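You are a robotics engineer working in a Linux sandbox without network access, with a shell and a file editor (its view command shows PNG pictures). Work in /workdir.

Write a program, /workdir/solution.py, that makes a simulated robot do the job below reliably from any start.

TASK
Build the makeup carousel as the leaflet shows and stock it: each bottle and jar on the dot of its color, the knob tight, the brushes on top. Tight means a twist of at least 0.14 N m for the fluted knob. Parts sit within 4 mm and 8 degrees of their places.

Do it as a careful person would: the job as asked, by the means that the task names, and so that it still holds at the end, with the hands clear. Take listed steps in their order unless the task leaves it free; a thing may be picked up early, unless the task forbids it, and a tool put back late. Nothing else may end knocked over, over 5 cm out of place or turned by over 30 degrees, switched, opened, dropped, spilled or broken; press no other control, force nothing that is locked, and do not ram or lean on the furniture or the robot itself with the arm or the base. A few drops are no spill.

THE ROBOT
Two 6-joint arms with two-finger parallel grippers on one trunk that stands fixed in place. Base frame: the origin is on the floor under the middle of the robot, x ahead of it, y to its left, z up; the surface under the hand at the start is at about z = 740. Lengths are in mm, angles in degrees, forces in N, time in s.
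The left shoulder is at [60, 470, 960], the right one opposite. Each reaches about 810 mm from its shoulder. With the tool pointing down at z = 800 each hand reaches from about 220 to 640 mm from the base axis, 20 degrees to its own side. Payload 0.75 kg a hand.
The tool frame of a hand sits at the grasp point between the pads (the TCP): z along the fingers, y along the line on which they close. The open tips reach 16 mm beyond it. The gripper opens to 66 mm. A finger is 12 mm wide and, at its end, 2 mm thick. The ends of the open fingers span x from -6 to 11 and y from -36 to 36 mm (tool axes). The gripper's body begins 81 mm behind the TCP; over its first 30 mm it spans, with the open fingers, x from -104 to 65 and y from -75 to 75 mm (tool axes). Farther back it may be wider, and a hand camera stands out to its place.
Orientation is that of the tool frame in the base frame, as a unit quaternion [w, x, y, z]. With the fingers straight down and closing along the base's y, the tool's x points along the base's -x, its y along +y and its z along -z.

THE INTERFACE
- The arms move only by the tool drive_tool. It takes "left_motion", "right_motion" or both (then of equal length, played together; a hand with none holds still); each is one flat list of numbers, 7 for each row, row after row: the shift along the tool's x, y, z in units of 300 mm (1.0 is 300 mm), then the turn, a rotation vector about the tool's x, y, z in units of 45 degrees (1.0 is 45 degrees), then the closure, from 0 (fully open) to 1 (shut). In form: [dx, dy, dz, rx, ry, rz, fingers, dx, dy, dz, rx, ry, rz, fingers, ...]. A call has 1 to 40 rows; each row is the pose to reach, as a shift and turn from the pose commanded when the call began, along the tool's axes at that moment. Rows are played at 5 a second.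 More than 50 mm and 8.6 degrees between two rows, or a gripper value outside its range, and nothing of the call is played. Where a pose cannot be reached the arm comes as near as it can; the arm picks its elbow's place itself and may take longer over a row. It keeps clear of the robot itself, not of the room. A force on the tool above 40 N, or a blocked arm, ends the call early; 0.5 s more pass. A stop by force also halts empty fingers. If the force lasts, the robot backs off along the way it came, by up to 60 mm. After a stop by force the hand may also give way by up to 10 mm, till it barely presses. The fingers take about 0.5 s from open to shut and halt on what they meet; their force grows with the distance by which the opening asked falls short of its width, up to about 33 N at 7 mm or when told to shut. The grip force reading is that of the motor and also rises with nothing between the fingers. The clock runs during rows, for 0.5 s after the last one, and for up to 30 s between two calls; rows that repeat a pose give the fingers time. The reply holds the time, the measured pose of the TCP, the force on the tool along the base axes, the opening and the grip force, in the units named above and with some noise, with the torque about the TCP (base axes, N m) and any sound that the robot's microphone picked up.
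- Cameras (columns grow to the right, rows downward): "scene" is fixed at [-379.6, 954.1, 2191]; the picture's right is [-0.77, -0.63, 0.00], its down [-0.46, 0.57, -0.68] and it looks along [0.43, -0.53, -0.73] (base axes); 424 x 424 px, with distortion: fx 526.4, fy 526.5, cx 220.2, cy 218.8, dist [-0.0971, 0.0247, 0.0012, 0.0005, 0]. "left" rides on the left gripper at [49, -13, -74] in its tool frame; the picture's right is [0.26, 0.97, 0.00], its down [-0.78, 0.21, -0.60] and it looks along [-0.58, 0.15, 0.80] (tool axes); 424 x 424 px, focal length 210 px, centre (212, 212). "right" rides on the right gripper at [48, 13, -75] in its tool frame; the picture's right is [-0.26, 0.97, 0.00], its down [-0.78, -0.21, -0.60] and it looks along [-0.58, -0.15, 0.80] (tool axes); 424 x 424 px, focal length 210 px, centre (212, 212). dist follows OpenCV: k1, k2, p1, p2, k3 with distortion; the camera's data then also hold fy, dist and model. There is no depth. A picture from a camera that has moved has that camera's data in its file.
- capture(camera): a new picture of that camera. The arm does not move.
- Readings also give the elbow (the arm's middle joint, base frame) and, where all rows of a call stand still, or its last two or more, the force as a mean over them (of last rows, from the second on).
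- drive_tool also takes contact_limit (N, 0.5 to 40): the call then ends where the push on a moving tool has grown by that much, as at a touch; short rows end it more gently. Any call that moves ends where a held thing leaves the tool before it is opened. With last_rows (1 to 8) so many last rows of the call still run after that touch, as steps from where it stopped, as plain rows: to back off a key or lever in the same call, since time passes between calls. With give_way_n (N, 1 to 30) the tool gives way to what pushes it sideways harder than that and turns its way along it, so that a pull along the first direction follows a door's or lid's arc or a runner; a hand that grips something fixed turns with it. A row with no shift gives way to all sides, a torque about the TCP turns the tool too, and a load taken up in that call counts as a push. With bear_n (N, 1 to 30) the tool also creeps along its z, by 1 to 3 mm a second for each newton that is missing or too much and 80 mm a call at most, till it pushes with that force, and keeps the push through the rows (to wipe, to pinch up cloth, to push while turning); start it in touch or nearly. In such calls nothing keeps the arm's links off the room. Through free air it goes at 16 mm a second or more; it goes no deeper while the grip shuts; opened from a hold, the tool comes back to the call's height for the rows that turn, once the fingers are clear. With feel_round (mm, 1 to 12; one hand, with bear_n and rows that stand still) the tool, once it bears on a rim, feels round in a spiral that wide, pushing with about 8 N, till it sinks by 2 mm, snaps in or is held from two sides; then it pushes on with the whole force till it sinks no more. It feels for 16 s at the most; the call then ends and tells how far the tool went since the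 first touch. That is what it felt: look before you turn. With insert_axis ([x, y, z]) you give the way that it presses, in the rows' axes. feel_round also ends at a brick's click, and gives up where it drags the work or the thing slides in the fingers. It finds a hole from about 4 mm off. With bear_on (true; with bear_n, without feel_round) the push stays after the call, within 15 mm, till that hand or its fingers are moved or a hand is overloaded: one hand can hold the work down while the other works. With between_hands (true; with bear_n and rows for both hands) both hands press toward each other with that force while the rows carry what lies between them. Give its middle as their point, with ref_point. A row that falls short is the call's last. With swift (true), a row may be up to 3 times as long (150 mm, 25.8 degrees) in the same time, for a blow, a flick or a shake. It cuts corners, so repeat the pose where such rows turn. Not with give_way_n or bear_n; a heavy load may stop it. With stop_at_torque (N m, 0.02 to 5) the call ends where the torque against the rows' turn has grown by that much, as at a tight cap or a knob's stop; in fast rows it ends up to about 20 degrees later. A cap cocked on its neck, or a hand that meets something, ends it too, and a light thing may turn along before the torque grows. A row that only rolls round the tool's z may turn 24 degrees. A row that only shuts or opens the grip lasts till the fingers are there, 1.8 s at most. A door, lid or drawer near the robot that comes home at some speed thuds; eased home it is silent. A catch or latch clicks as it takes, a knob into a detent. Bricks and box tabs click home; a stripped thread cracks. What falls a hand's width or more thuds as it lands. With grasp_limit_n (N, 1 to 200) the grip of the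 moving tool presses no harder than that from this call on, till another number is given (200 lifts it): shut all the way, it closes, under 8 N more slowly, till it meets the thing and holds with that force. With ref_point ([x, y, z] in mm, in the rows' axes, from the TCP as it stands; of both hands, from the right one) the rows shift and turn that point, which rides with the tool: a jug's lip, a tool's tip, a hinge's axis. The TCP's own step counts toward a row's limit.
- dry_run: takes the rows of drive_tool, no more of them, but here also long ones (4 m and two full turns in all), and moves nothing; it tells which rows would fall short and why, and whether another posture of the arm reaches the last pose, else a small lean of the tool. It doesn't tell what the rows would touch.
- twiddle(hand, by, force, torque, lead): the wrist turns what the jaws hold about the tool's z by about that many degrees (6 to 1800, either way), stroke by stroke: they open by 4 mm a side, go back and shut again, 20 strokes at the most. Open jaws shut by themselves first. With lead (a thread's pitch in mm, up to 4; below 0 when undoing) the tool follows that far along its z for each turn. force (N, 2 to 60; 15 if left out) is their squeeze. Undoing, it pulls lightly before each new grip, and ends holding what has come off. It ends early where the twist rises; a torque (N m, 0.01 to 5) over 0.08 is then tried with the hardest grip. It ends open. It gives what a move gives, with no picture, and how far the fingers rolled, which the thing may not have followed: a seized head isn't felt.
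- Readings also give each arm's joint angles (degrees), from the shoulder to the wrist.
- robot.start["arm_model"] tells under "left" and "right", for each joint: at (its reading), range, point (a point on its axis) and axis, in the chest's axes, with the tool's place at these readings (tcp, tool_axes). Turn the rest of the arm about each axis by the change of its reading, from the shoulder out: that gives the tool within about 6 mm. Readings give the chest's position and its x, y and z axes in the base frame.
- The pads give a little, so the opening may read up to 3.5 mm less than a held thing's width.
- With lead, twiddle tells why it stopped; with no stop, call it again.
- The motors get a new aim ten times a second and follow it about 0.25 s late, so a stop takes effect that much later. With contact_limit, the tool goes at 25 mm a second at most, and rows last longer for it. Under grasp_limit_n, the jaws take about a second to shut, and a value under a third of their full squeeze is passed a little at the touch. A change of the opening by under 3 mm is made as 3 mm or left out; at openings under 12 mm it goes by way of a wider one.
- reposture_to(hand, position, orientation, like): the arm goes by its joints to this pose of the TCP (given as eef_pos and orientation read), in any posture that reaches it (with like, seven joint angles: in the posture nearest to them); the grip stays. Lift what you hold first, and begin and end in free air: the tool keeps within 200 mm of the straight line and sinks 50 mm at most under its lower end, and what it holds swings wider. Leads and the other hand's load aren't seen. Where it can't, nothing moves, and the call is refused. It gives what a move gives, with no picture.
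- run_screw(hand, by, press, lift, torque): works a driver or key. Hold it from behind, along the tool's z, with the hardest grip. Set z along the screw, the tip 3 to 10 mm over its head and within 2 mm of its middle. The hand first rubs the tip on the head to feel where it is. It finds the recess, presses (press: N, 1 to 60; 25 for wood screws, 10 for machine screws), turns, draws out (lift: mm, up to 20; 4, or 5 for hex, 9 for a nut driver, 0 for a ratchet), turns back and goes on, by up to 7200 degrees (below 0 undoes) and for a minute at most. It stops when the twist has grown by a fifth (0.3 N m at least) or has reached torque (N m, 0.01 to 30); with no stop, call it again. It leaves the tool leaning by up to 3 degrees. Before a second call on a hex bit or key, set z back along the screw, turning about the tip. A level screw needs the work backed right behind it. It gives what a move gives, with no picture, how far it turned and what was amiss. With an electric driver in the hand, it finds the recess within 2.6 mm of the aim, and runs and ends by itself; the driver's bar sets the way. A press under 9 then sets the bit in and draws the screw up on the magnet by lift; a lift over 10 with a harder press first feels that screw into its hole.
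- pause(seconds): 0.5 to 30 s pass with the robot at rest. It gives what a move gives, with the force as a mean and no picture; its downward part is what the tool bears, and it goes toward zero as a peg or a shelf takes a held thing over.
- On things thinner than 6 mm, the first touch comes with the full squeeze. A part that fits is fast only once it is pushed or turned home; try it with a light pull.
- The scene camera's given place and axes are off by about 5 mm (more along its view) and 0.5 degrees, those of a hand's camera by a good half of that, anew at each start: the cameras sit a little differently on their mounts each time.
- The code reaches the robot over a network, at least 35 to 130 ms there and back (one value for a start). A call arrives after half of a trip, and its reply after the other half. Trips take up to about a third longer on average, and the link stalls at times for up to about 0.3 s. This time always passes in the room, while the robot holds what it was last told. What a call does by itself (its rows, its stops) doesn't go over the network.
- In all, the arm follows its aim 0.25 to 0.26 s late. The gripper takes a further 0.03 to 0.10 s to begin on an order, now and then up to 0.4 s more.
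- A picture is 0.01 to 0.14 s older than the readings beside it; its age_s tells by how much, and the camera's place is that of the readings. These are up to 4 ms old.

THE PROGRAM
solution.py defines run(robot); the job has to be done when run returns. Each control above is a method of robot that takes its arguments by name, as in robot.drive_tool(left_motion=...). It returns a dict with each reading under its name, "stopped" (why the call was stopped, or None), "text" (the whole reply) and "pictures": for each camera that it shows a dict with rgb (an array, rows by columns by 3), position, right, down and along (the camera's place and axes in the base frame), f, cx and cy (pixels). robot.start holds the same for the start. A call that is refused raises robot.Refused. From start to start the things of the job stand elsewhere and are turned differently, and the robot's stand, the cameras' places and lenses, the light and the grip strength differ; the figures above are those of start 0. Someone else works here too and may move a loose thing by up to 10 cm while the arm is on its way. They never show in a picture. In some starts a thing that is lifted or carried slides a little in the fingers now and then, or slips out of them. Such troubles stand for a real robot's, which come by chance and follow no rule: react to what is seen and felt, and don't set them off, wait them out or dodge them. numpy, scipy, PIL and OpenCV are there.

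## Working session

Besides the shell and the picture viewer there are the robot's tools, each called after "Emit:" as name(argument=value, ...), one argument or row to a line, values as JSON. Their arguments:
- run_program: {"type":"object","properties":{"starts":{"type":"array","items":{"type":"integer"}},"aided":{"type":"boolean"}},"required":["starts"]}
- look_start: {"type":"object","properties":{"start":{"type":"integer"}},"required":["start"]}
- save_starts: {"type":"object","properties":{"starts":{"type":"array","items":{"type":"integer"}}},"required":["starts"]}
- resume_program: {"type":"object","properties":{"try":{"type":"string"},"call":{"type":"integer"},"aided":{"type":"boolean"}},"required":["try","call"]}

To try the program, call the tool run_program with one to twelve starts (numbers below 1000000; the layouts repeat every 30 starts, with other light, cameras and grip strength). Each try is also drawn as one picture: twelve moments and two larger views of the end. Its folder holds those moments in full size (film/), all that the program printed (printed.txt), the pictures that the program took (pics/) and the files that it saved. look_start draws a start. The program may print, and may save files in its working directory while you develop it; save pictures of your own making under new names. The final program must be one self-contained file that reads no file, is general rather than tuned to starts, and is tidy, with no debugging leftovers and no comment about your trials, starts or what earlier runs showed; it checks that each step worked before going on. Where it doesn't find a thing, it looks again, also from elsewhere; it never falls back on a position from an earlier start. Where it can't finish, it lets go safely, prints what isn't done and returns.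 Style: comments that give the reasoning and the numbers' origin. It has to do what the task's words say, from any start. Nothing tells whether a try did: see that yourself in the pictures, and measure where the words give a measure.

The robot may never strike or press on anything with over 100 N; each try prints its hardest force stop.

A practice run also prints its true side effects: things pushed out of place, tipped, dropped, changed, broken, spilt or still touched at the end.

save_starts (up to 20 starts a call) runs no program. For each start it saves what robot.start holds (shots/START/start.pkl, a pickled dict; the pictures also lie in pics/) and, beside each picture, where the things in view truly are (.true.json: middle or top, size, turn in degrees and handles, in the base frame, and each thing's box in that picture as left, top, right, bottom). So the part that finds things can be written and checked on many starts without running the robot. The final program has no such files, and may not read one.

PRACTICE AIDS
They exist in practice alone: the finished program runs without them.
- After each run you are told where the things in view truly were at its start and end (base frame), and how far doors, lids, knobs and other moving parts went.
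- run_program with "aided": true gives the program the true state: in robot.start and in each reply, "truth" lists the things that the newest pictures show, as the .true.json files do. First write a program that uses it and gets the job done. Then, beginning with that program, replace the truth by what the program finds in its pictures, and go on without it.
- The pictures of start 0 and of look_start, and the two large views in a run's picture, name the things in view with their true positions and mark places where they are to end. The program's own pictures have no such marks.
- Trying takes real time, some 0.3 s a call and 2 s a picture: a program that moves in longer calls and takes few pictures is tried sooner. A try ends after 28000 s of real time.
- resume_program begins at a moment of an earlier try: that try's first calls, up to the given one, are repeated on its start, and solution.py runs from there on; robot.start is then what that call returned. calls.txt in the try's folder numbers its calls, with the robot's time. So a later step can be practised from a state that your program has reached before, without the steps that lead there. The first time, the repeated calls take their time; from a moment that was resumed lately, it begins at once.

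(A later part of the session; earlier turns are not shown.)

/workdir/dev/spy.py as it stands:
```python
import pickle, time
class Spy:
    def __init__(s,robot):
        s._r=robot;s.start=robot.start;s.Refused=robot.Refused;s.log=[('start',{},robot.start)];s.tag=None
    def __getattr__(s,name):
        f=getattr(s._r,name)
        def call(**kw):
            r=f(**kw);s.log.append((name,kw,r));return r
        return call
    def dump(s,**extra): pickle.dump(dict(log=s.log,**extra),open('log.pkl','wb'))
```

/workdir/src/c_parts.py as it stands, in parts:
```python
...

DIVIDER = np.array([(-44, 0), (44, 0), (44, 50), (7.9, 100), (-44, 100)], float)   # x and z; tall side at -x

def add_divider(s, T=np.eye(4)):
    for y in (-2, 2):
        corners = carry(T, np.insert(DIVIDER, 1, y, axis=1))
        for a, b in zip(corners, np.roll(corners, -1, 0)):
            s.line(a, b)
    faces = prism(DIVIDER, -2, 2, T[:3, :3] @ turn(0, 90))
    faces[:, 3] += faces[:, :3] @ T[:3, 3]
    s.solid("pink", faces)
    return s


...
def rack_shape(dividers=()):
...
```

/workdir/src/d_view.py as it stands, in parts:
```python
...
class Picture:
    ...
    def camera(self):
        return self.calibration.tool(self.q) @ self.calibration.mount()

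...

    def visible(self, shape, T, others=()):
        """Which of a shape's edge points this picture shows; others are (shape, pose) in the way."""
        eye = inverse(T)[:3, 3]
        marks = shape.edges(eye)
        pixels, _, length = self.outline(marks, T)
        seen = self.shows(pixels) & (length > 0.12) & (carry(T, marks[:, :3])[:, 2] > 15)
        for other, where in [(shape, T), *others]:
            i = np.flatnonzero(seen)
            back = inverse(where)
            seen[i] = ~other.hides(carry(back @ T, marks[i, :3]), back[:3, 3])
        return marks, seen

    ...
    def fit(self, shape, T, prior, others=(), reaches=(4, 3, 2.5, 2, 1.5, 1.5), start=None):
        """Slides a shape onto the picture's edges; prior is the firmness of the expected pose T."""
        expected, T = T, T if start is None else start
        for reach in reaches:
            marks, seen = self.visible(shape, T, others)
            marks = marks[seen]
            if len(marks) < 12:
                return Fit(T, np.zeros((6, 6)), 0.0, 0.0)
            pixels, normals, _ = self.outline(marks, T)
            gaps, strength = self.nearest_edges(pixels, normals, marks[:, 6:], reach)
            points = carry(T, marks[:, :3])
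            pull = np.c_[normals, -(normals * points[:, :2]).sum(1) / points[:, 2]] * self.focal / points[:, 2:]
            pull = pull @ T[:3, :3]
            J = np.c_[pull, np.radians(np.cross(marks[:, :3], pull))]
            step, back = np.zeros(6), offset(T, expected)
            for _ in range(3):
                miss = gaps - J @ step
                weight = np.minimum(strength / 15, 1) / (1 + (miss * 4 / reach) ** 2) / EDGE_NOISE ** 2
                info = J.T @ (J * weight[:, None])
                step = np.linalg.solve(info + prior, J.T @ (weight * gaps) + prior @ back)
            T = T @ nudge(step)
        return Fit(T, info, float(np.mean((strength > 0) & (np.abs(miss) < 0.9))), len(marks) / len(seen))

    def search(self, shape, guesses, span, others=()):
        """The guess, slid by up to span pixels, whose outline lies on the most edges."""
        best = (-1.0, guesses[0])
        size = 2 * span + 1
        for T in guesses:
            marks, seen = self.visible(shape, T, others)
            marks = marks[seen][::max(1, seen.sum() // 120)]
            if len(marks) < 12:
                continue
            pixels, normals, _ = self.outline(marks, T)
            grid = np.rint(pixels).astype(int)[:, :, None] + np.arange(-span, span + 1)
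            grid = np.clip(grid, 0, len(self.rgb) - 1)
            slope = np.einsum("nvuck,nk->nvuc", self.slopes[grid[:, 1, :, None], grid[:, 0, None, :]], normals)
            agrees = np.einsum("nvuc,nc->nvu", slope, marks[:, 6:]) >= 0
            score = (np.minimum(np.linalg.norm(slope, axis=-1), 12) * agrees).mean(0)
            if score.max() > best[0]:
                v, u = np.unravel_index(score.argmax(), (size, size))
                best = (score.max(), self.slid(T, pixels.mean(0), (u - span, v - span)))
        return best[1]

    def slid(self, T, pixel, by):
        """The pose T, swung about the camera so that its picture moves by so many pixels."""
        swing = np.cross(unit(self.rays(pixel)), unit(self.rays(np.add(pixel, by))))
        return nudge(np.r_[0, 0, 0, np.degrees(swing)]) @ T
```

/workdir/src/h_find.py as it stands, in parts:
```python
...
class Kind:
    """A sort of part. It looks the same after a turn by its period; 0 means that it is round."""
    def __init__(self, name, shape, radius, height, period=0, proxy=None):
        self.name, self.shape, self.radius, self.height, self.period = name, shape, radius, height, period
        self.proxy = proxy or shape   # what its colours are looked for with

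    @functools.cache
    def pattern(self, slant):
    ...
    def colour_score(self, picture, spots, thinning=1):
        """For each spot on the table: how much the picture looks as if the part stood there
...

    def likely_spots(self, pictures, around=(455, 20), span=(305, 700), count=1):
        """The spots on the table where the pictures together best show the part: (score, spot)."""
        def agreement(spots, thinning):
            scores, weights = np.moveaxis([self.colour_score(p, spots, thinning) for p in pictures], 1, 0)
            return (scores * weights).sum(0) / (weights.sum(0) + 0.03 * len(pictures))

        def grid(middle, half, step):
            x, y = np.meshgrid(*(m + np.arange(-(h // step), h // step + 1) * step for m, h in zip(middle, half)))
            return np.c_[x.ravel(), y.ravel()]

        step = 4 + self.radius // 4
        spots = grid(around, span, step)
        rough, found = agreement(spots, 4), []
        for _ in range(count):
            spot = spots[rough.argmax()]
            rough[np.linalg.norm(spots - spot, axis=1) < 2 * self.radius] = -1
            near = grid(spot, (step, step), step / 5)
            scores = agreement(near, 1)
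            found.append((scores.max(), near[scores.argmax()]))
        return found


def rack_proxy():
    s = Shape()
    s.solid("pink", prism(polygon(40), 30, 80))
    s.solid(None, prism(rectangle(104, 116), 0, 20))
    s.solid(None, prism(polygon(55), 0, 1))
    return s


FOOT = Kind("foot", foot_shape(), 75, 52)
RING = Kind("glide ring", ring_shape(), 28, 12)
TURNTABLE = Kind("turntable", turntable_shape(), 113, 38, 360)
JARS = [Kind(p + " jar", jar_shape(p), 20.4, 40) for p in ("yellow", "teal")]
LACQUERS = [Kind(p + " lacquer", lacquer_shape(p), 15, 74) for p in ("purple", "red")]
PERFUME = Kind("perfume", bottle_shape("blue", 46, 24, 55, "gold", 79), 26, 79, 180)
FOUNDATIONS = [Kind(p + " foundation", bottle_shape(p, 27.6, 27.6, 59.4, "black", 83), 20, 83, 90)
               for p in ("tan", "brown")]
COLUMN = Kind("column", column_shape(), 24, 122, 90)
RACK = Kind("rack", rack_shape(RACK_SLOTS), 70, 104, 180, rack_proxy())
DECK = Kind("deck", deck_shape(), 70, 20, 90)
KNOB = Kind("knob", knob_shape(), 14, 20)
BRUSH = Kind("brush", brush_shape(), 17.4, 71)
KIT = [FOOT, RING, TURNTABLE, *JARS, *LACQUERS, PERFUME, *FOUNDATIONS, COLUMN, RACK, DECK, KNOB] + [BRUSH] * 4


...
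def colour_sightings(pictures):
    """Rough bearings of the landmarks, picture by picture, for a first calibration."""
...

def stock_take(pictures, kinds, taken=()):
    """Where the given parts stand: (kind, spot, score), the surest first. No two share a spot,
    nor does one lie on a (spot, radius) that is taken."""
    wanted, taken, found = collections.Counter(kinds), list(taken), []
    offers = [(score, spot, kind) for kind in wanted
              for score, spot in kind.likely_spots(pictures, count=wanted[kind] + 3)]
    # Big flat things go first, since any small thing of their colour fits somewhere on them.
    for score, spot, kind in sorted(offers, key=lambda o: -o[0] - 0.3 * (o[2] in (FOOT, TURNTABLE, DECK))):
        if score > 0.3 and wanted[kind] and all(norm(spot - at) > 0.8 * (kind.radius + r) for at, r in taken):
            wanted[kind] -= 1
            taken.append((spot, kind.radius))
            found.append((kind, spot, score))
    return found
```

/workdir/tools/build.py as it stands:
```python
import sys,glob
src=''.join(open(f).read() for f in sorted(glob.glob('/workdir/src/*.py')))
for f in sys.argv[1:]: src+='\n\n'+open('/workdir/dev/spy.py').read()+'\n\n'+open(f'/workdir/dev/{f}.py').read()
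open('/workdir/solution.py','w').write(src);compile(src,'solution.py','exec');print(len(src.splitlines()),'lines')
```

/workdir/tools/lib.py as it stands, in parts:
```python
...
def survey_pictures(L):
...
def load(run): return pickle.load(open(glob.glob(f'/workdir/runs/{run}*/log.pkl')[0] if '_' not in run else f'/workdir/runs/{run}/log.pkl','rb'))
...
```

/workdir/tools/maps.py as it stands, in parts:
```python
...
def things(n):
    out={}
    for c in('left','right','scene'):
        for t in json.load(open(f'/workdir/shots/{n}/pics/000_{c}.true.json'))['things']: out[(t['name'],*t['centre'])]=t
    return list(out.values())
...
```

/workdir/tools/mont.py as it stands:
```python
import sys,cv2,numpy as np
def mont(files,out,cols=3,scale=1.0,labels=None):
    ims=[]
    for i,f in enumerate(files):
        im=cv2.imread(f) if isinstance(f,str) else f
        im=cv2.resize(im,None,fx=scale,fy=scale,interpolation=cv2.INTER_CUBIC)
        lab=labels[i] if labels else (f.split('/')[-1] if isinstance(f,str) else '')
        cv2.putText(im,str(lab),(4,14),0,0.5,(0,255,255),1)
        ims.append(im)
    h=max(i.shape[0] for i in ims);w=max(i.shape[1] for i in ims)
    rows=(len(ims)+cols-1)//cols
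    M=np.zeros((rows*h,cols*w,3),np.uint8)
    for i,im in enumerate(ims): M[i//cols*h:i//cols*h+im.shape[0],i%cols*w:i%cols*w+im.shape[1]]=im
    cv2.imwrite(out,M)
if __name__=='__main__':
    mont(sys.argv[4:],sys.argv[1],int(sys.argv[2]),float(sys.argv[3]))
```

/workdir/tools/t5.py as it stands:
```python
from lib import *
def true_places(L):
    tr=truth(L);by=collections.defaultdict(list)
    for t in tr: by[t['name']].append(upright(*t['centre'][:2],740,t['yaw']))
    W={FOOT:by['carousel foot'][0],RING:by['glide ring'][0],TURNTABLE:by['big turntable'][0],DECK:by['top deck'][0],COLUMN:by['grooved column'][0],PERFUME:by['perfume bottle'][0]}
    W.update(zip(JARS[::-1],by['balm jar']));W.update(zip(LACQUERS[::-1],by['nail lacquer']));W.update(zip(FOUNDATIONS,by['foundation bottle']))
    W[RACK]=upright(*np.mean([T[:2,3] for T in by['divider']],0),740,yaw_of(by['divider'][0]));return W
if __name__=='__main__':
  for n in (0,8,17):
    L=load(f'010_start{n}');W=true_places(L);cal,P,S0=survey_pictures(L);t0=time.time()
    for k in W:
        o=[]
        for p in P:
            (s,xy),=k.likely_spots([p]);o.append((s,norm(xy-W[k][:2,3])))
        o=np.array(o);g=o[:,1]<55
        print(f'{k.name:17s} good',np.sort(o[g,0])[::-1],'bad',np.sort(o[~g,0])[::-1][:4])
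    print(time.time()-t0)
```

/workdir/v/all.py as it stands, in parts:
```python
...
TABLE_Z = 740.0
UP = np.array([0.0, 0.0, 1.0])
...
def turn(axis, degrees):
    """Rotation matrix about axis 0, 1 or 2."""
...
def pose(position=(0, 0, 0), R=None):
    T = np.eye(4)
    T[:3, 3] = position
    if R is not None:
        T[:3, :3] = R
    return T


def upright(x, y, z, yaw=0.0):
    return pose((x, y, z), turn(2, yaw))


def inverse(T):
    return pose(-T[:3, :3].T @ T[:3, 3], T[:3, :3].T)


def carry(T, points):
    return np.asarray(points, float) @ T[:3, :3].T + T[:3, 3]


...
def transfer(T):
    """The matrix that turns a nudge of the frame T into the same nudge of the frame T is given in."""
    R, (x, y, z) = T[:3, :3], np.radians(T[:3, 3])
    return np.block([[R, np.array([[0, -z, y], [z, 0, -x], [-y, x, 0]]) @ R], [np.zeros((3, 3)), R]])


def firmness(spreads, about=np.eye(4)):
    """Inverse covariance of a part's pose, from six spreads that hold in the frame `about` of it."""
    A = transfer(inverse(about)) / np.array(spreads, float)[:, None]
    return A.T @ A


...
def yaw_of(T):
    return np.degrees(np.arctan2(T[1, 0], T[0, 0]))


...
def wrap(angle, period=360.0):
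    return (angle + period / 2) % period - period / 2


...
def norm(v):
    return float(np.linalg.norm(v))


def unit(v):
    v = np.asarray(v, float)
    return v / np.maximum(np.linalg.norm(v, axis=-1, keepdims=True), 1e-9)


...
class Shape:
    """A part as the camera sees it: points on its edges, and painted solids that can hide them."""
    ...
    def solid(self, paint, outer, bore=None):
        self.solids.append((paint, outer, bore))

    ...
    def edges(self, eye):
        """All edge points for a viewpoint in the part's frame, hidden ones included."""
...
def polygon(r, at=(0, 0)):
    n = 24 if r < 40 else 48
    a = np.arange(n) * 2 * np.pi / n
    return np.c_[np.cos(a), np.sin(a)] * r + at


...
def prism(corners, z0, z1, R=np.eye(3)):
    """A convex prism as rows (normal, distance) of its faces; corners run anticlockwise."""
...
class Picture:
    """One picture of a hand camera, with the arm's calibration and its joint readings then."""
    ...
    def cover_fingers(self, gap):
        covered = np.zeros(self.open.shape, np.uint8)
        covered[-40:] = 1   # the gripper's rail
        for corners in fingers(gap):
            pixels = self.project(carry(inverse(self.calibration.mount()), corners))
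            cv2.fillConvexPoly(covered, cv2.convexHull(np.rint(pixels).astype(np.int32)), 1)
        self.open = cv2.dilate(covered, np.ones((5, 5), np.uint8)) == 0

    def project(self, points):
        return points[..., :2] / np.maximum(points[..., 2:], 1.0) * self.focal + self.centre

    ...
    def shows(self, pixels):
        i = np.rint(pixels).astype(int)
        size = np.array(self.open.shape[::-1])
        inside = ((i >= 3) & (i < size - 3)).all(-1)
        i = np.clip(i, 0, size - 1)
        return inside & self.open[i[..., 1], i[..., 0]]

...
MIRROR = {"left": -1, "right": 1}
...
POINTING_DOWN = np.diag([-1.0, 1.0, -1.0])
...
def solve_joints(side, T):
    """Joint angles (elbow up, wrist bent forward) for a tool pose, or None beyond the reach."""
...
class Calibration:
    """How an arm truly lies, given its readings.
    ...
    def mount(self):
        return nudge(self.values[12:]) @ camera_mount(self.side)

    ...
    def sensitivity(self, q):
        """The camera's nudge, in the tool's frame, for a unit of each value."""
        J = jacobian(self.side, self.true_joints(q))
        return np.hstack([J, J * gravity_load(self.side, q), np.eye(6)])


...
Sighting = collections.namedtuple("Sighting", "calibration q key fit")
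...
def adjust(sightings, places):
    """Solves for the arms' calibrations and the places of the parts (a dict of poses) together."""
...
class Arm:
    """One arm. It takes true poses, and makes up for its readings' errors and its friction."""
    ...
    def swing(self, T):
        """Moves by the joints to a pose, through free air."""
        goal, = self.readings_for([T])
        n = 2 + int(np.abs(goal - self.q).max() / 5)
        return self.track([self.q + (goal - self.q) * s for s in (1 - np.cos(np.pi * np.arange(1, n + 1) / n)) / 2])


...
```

View /workdir/v/a.png

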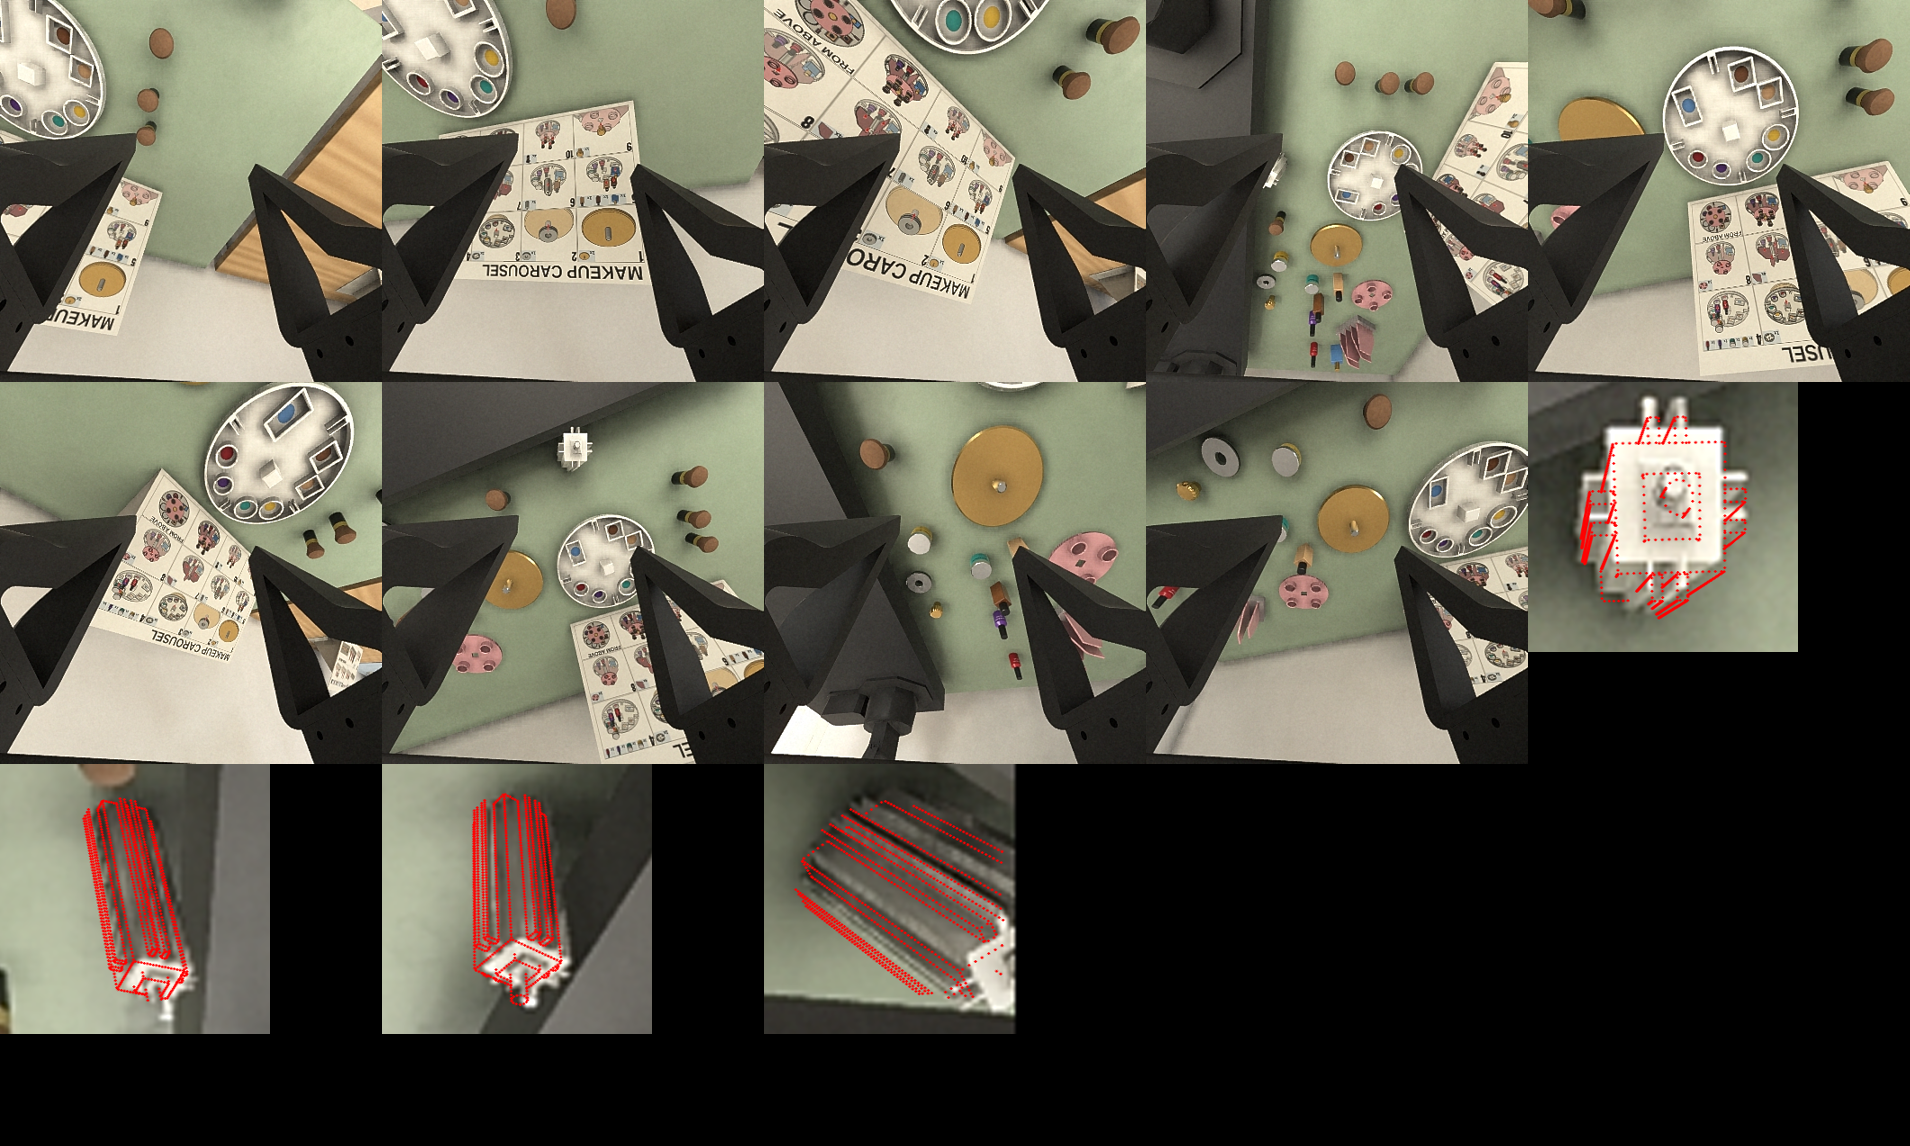

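```bash
cd /workdir/tools; cat > t8.py <<'E'
from lib import *
rs=np.random.RandomState(1)
def view(side,x,y,z,yaw,tilt):
    s=MIRROR[side];return pose((x,y*s,z),turn(2,yaw*s)@turn(1,-tilt)@POINTING_DOWN)
cal=Calibration('right');p=Picture(dict(rgb=np.zeros((424,424,3)),f=210,cx=212,cy=212),cal,None);p.cover_fingers(66);p.open=cv2.erode(p.open.astype('u1'),np.ones((21,21)),borderValue=0)>0
X,Y=np.meshgrid(np.arange(190,700,40),np.arange(-660,661,40));G=np.c_[X.ravel(),Y.ravel(),X.ravel()*0+740.]
def cover(T):
    C=T@cal.mount();b=inverse(C);ok=np.ones(len(G),bool)
    for h in(0,100):
        c=carry(b,G+(0,0,h));ok&=p.shows(p.project(c))&(c[:,2]>30)
    d=np.linalg.norm(G+(0,0,40)-C[:3,3],axis=1);sl=np.degrees(np.arccos((C[2,3]-780)/d));return ok*(sl<58)*np.minimum(350/d,1)**2
LM=np.array([(x,y,740.) for x in(280,420,560) for y in(-450,-300,-150,0,150,300)]);cands=[]
while len(cands)<2500:
    v=(rs.choice(range(240,481,20)),rs.choice(range(-500,-19,20)),rs.choice((1000,1030,1060,1090)),rs.choice(range(-90,121,15)),rs.choice((-20,-10,0,10,20)))
    q=solve_joints('right',view('right',*v))
    if q is None or q[4]>113 or q[2]<35 or abs(q[5])>100 or q[0]>66 or q[2]>125: continue
    T=view('right',*v);C=T@cal.mount();H=np.zeros((18+2*len(LM),)*2);S=cal.sensitivity(q)
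    for j,l in enumerate(LM):
        c=carry(inverse(C),l)
        if c[2]<50 or not p.shows(p.project(c)) or norm(c)>600: continue
        it=inverse(T)@pose(l);J=np.zeros((3,len(H)));J[:,:18]=-(transfer(inverse(it))@S)[:3];J[:2,18+2*j:20+2*j]=np.eye(2)
        r=unit(l-C[:3,3]);H+=J.T@((np.eye(3)-.98*np.outer(r,r))/(norm(c)/350)**2)@J
    cands.append((v,cover(T),H))
H0=np.diag(np.r_[(np.r_[cal.SPREAD[:12],.2,.2,.3,.2,.2,.2])**-2.,np.full(2*len(LM),1e-4)]);H0[0,0]=1/.3**2
WORK=[cal.sensitivity(solve_joints('right',view('right',*v)))[:,:12] for v in((400,-50,820,45,0),(600,-300,780,20,15),(250,-200,780,0,0),(400,-50,950,0,0))]
mir=lambda c:c.reshape(X.shape)[::-1].ravel()
def obj(I):
    c=sum(cands[i][1] for i in I);c=c+mir(c);Cv=np.linalg.inv(H0+sum(cands[i][2] for i in I))[:12,:12]
    e=np.mean([np.diag(S@Cv@S.T) for S in WORK],0);return -np.mean(1/(c+.3))*3-np.sqrt(e[3:].sum())*2,c,np.sqrt(e)
I=list(range(9))
for it in range(4):
    for k in range(9): I[k]=max(range(len(cands)),key=lambda i:obj(I[:k]+[i]+I[k+1:])[0])
    o,c,e=obj(I);print(o,c.min(),np.median(c),e)
print(sorted([tuple(int(x) for x in cands[i][0]) for i in I],key=lambda v:v[1]));print(c.reshape(X.shape)[:17:2].round(1))
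E
time python3 t8.py
```

```text
-1.7291441729513726 1.0 3.195653570961637 [1.56 2.41 1.01 0.14 0.14 0.37]
-1.7127612092874234 1.2739896498751482 3.232533194031827 [1.58 2.42 1.   0.14 0.14 0.37]
-1.7114161249551798 1.2739896498751482 3.201593983368499 [1.55 2.41 1.01 0.14 0.14 0.36]
-1.7101202508198758 1.2739896498751482 3.228414880706479 [1.55 2.41 1.01 0.14 0.14 0.37]
[(420, -500, 1060, 105, -20), (480, -500, 1090, 90, -10), (420, -480, 1090, 105, -20), (260, -440, 1030, 15, -10), (360, -380, 1060, 15, -20), (340, -260, 1030, 15, -20), (460, -180, 1060, -60, -10), (260, -100, 1030, 30, -10), (360, -60, 1000, 60, -10)]
[[1.3 2.5 2.6 2.7 2.7 2.  2.3 1.8 1.7 2.3 2.2 2.1 1.9]
 [2.1 2.9 3.7 3.8 3.  3.1 3.3 2.8 2.7 2.6 2.9 2.7 2.5]
 [2.4 3.  3.1 3.2 3.2 4.  3.7 3.6 3.5 3.9 3.6 3.3 3. ]
 [2.6 3.2 2.7 2.8 4.3 3.4 4.6 4.4 4.2 2.5 2.3 1.5 1.4]
 [3.2 4.1 2.6 3.9 3.9 4.7 6.3 5.5 5.2 3.6 3.  2.7 1.9]
 [4.  4.7 4.5 4.6 3.8 3.5 5.  4.  5.  4.7 2.9 2.4 2.2]
 [4.  4.2 4.3 3.4 3.2 4.  5.  4.9 5.1 3.9 2.7 3.3 2.4]
 [2.9 2.2 4.  3.2 3.5 4.9 5.4 4.2 4.  4.3 4.  3.  2.7]
 [4.  3.  2.  2.5 4.3 4.2 4.  3.9 3.9 2.7 2.5 2.1 1.7]]
real	0m11.271s
user	0m11.413s
sys	0m0.060s
```

```bash
cd /workdir; python3 - <<'E'
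s=open('src/d_view.py').read()
s=s.replace('''        for reach in reaches:
            marks, seen = self.visible(shape, T, others)
            marks = marks[seen]
            if len(marks) < 12:
''','''        for i, reach in enumerate(reaches):
            if i % 3 == 0:
                marks, seen = self.visible(shape, T, others)
                marks = marks[seen]
            if len(marks) < 12:
''')
s=s.replace('''        """The guess, slid by up to span pixels, whose outline lies on the most edges."""
        best = (-1.0, guesses[0])
        size = 2 * span + 1
        for T in guesses:
            marks, seen = self.visible(shape, T, others)
            marks = marks[seen][::max(1, seen.sum() // 120)]
            if len(marks) < 12:
                continue
''','''        """Slides each guess by up to span pixels onto the most edges. Returns (score, pose) of each."""
        results = []
        for T in guesses:
            marks, seen = self.visible(shape, T, others, most=400)
            marks = marks[seen]
            if len(marks) < 12:
                results.append((0.0, T))
                continue
''')
s=s.replace('''            if score.max() > best[0]:
                v, u = np.unravel_index(score.argmax(), (size, size))
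                best = (score.max(), self.slid(T, pixels.mean(0), (u - span, v - span)))
        return best[1]
''','''            v, u = np.unravel_index(score.argmax(), score.shape)
            results.append((score.max(), self.slid(T, pixels.mean(0), (u - span, v - span))))
        return results
''')
s=s.replace('''    def visible(self, shape, T, others=()):''','''    def visible(self, shape, T, others=(), most=4000):''')
s=s.replace('''        marks = shape.edges(eye)
''','''        marks = shape.edges(eye)
        marks = marks[::1 + len(marks) // most]
''')
open('src/d_view.py','w').write(s)

s=open('src/h_find.py').read()
s=s.replace('''    def likely_spots(self, pictures, around=(455, 20), span=(305, 700), count=1):
        """The spots on the table where the pictures together best show the part: (score, spot)."""''','''    def likely_spots(self, pictures, taken=(), count=1):
        """The spots on the table, clear of the (spot, radius) that are taken, where the pictures
        together best show the part: (score, spot)."""''')
s=s.replace('''        spots = grid(around, span, step)
''','''        spots = grid((455, 0), (305, 700), step)   # all that the arms reach of the table
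        for at, radius in taken:
            spots = spots[np.linalg.norm(spots - at, axis=1) > 0.8 * (self.radius + radius)]
''')
a=s.index('def stock_take')
s=s[:a].rstrip()+'\n'
s=s.replace('''KIT = [FOOT, RING, TURNTABLE, *JARS, *LACQUERS, PERFUME, *FOUNDATIONS, COLUMN, RACK, DECK, KNOB] + [BRUSH] * 4
''','''DIVIDER = Kind("divider", add_divider(Shape()), 44, 100, 360)
EMPTY_RACK = Kind("rack", rack_shape(), 78, 20, 180)
# In the order of the search: a thing that has the colours of another comes after it.
KIT = [TURNTABLE, FOOT, DECK, RACK, PERFUME, *LACQUERS, *JARS, *FOUNDATIONS, *[BRUSH] * 4, RING, COLUMN, KNOB]
''')
s=s.replace('''    s.solid(None, prism(polygon(55), 0, 1))
''','')
open('src/h_find.py','w').write(s)
s=open('src/c_parts.py').read()
s=s.replace('DIVIDER = np','PLATE = np').replace('insert(DIVIDER','insert(PLATE').replace('prism(DIVIDER','prism(PLATE')
open('src/c_parts.py','w').write(s)
E
cat > src/i_world.py <<'E'


# ------------------------------------------------------------------------- the world model

class Thing:
    """A part and where it is: on the table, on another thing, or in a hand (its parent)."""

    def __init__(self, kind, T, parent=None):
        self.kind, self.name = kind, kind.name
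        self.put(T, parent)

    def put(self, T, parent=None):
        self.parent = parent
        self.local = T if parent is None else inverse(parent.T) @ T

    @property
    def T(self):
        return self.local if self.parent is None else self.parent.T @ self.local

    @property
    def spot(self):
        return self.T[:2, 3]

    @property
    def ball(self):
        """The middle and the radius of a ball that holds it."""
        return carry(self.T, UP * self.kind.height / 2), np.hypot(self.kind.radius, self.kind.height / 2)


class World:
    """All that is known of the things on the table."""

    def __init__(self):
        self.things = []

    def one(self, kind):
        return self.all(kind)[0]

    def all(self, kind):
        return [t for t in self.things if t.kind is kind]

    def in_the_way(self, thing, camera):
        """The shapes, with their poses in the camera's frame, that may hide some of a thing."""
        def cone(t):
            middle, radius = t.ball
            ray = middle - camera[:3, 3]
            return unit(ray), np.arcsin(min(1.0, radius / norm(ray)))

        (way, width), back = cone(thing), inverse(camera)
        return [(t.kind.shape, back @ t.T) for t in self.things if t is not thing
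                and np.arccos(np.clip(cone(t)[0] @ way, -1, 1)) < cone(t)[1] + width]

    def best_views(self, thing, pictures):
        weights = [thing.kind.colour_score(p, thing.spot[None], 2)[1][0] for p in pictures]
        return [pictures[i] for i in np.argsort(weights)[::-1] if weights[i] > 0.1]

    def find_turn(self, thing, pictures):
        """Turns a thing so that its edges best agree with the pictures."""
        if thing.kind.period and pictures:
            step = min(6, 300 / thing.kind.radius)
            poses = [upright(*thing.T[:3, 3], yaw) for yaw in np.arange(0, thing.kind.period, step)]
            scores = sum(np.array([s for s, _ in p.search(thing.kind.shape, [inverse(p.camera) @ T for T in poses], 3)])
                         for p in pictures)
            thing.put(poses[scores.argmax()])

    def sight(self, thing, picture, span, spreads=(6, 6, 6, 2, 2, 5)):
        """Fits a thing to a picture, up to span pixels from where it is expected."""
        shape, others = thing.kind.shape, self.in_the_way(thing, picture.camera)
        expected = inverse(picture.camera) @ thing.T
        (_, start), = picture.search(shape, [expected], span, others)
        return picture.fit(shape, expected, firmness(spreads), others, start=start)

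    def search(self, kinds, pictures):
        """Adds a thing of each kind that the pictures show. Returns the kinds that they don't."""
        missing = []
        for kind in kinds:
            taken = [(t.spot, t.kind.radius) for t in self.things]
            for score, spot in kind.likely_spots(pictures, taken, count=3):
                thing = Thing(kind, upright(*spot, TABLE_Z))
                views = self.best_views(thing, pictures)[:3] if score > 0.3 else []
                self.find_turn(thing, views[:2])
                match = max((self.sight(thing, p, 5).match for p in views), default=0)
                print('   ', kind.name, spot.round(), round(score, 2), round(match, 2)) if VERBOSE else None
                if match > 0.55:
                    self.things.append(thing)
                    break
            else:
                missing.append(kind)
        return missing

    def refine(self, pictures, own_fingers):
        """Fits the calibrations and the places of the things to the edges in all pictures."""
        views = {t: self.best_views(t, pictures) for t in self.things}
        for span in (5, 1):
            sightings = [Sighting(p.calibration, p.q, t, self.sight(t, p, span)) for t in views for p in views[t]]
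            places = {t: t.T for t in self.things}
            misses = adjust(own_fingers + [s for s in sightings if s.fit.match > 0.55], places)
            for thing, T in places.items():
                thing.put(upright(*T[:2, 3], TABLE_Z, yaw_of(T)))
        return misses
VERBOSE = False
E
cat > dev/survey.py <<'E'
VIEWS=((260,440,1030,15,-10),(420,480,1090,105,-20),(480,500,1090,90,-10),(400,500,1040,-30,0),(360,380,1060,15,-20),(340,260,1030,15,-20),(460,180,1060,-60,-10),(360,60,1000,60,-10),(260,100,1030,30,-10))
def view(side,x,y,z,yaw,tilt):
    s=MIRROR[side];return pose((x,-y*s,z),turn(2,yaw*s)@turn(1,-tilt)@POINTING_DOWN)
def run(robot):
    robot=Spy(robot);arms={s:Arm(robot,s) for s in('left','right')};shots=[]
    park=lambda a:a.swing(view(a.side,300,470,1080,0,0))
    for a in arms.values(): park(a)
    for a in arms.values():
        for v in VIEWS:
            if not a.swing(view(a.side,*v)): print(a.reply['text'][:300])
            r=robot.capture(camera=a.side);shots.append((a.side,a.q,a.gap,r))
        park(a)
    robot.dump(shots=shots)
E
python3 tools/build.py survey; cd tools; cat > t6.py <<'E'
from t5 import *
import lib
lib.VERBOSE=len(sys.argv)==2
def do_survey(L):
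    cal,P,S0=survey_pictures(L)
    S,pl=colour_sightings(P);adjust(S0+S,pl);w=World();miss=w.search(KIT,P);m=w.refine(P,S0);return cal,P,w,miss,m
if __name__=='__main__':
  for run in sys.argv[1:]:
    L=load(run);W=true_places(L);t0=time.time();cal,P,w,miss,m=do_survey(L)
    E=np.array([np.r_[t.spot-W[t.kind][:2,3],wrap(yaw_of(t.T)-yaw_of(W[t.kind]),t.kind.period) if t.kind.period else 0] for t in w.things if t.kind in W])
    print(run,'miss',[k.name for k in miss],len(m),np.median(m).round(1),(m>20).sum(),'err mean',E.mean(0).round(1),'max',abs(E).max(0).round(1),[(t.name[0],*t.spot.round().astype(int).tolist()) for t in w.things if t.kind not in W],round(time.time()-t0))
E
python3 t6.py 010_start3; python3 t6.py 010_start{0,1,2,8,17}
```

```text
1111 lines
    turntable [436. 256.] 0.74 0.97
    foot [389.  31.] 0.61 0.95
    deck [ 556. -160.] 0.76 0.81
    rack [ 543. -361.] 0.6 0.41
    rack [615. 164.] 0.27 0
    rack [585. 475.] 0.19 0
    perfume [ 513. -488.] 0.71 0.98
    purple lacquer [ 381. -287.] 0.7 0.98
    red lacquer [ 419. -483.] 0.67 0.98
    yellow jar [241. -41.] 0.62 0.94
    teal jar [ 347. -117.] 0.77 0.88
    tan foundation [421. -92.] 0.7 0.97
    brown foundation [ 383. -196.] 0.67 0.93
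    brush [225. 104.] 0.68 0.98
    brush [445. 459.] 0.64 0.98
    brush [388. 446.] 0.65 0.99
    brush [309. 443.] 0.5 1.0
    glide ring [ 204. -147.] 0.61 1.0
    column [587. 134.] 0.58 0.64
    knob [ 227. -230.] 0.5 0.92
010_start3 miss ['rack'] 113 1.6 15 err mean [29.3 -7.9  3.2] max [377.1 105.   34. ] [('b', 228, 105), ('b', 446, 462), ('b', 387, 448), ('b', 309, 445), ('k', 232, -229)] 11
010_start0 miss [] 112 3.0 15 err mean [3.9 3.  0.3] max [6.3 4.9 2.5] [('b', 258, 82), ('b', 432, 422), ('b', 259, 264), ('b', 324, 402), ('k', 382, -12)] 11
010_start1 miss [] 108 2.4 15 err mean [0.2 6.9 0.8] max [11.4 11.9  2.8] [('b', 240, 132), ('b', 220, 483), ('b', 216, 619), ('b', 270, 342), ('k', 260, 57)] 10
010_start2 miss [] 129 3.3 14 err mean [6.  2.  0.4] max [9.1 3.8 1.3] [('b', 295, 148), ('b', 498, 225), ('b', 313, 418), ('b', 404, 201), ('k', 393, -197)] 11
010_start8 miss [] 140 3.7 12 err mean [5.2 2.6 0.2] max [7.  3.7 1.4] [('b', 385, 427), ('b', 368, 299), ('b', 405, 228), ('b', 394, 573), ('k', 360, -10)] 11
010_start17 miss [] 115 2.8 14 err mean [-3.4  1.4  0.1] max [5.1 2.7 0.8] [('b', 520, 199), ('b', 386, 305), ('b', 211, 377), ('b', 231, 648), ('k', 249, 151)] 10
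```

```bash
cd /workdir; python3 - <<'E'
s=open('src/i_world.py').read()
a=s.index('    def search(self, kinds');b=s.index('    def refine')
s=s[:a]+'''    def search(self, kinds, pictures):
        """Adds a thing of each kind that the pictures show. Returns the kinds that they don't."""
        missing = []
        for kind in kinds:
            spots = kind.likely_spots(pictures, [(t.spot, t.kind.radius) for t in self.things], count=4)
            offers = []
            for score, spot in spots:
                if score > max(0.3, 0.75 * spots[0][0]):
                    thing = Thing(kind, upright(*spot, TABLE_Z))
                    views = self.best_views(thing, pictures)[:3]
                    self.find_turn(thing, views[:2])
                    matches = [self.sight(thing, p, kind.doubt).match for p in views]
                    offers.append((score * np.mean(matches or [0]), thing))
                    print('   ', kind.name, spot.round(), round(score, 2), np.round(matches, 2)) if VERBOSE else None
            merit, thing = max(offers, key=lambda offer: offer[0], default=(0, None))
            if merit > 0.3:
                self.things.append(thing)
            else:
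                missing.append(kind)
        return missing

'''+s[b:]
s=s.replace('''            scores = sum(np.array([s for s, _ in p.search(thing.kind.shape, [inverse(p.camera) @ T for T in poses], 3)])
                         for p in pictures)
            thing.put(poses[scores.argmax()])''','''            results = [p.search(thing.kind.shape, inverse(p.camera) @ poses, thing.kind.doubt) for p in pictures]
            thing.put(poses[np.sum([[score for score, _ in r] for r in results], 0).argmax()])''')
s=s.replace('''        for span in (5, 1):
            sightings = [Sighting(p.calibration, p.q, t, self.sight(t, p, span)) for t in views for p in views[t]]
''','''        for rough in (True, False):
            sightings = [Sighting(p.calibration, p.q, t, self.sight(t, p, t.kind.doubt if rough else 1))
                         for t in views for p in views[t]]
''')
open('src/i_world.py','w').write(s)
s=open('src/h_find.py').read()
s=s.replace('''are looked for with
''','''are looked for with
        self.doubt = 12 if proxy else 4   # px by which the colours alone may misplace it
''')
open('src/h_find.py','w').write(s)
E
python3 tools/build.py survey; cd tools; python3 t6.py 010_start3
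```

```text
1115 lines
    turntable [436. 256.] 0.74 [0.96 0.96 0.97]
    foot [389.  31.] 0.61 [0.95 0.94 0.91]
    deck [ 556. -160.] 0.76 [0.77 0.81 0.79]
    rack [ 543. -361.] 0.6 [0.66 0.95 0.95]
    perfume [ 513. -488.] 0.71 [0.94 0.98 0.88]
    purple lacquer [ 381. -287.] 0.7 [0.97 0.98 0.98]
    red lacquer [ 419. -483.] 0.67 [0.97 0.98 0.95]
    yellow jar [241. -41.] 0.62 [0.77 0.91 0.94]
    teal jar [ 347. -117.] 0.77 [0.8  0.87 0.88]
    tan foundation [421. -92.] 0.7 [0.89 0.97 0.93]
    brown foundation [ 383. -196.] 0.67 [0.86 0.9  0.93]
    brush [225. 104.] 0.68 [0.97 0.96 0.98]
    brush [445. 459.] 0.64 [0.91 0.9  0.98]
    brush [388. 446.] 0.65 [0.92 0.99 0.94]
    brush [445. 459.] 0.64 [0.91 0.9  0.98]
    brush [388. 446.] 0.65 [0.92 0.99 0.94]
    brush [309. 443.] 0.5 [1.   1.   0.95]
    brush [445. 459.] 0.64 [0.91 0.9  0.98]
    brush [309. 443.] 0.5 [1.   1.   0.95]
    brush [309. 443.] 0.5 [1.   1.   0.95]
    glide ring [ 204. -147.] 0.61 [0.95 1.   0.94]
    glide ring [594. 139.] 0.49 [0.55 0.81 0.54]
    glide ring [596. 334.] 0.48 [0.53 0.58 0.67]
    column [587. 134.] 0.58 [0.55 0.55 0.65]
    column [203. 250.] 0.53 [0.82 0.69 0.79]
    column [645. 512.] 0.48 [0.4  0.46 0.47]
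    column [765. -42.] 0.46 [0.15 0.16 0.26]
    knob [ 227. -230.] 0.5 [0.92 0.74 0.8 ]
    knob [328.  49.] 0.6 [0.49 0.33 0.28]
    knob [322.  25.] 0.62 [0.52 0.42 0.25]
    knob [406.  92.] 0.61 [0.41 0.34 0.25]
010_start3 miss [] 116 1.4 11 err mean [-2.3  0.9  0.3] max [4.9 2.2 2.5] [('b', 228, 105), ('b', 388, 448), ('b', 446, 462), ('b', 309, 445), ('k', 232, -229)] 14
```

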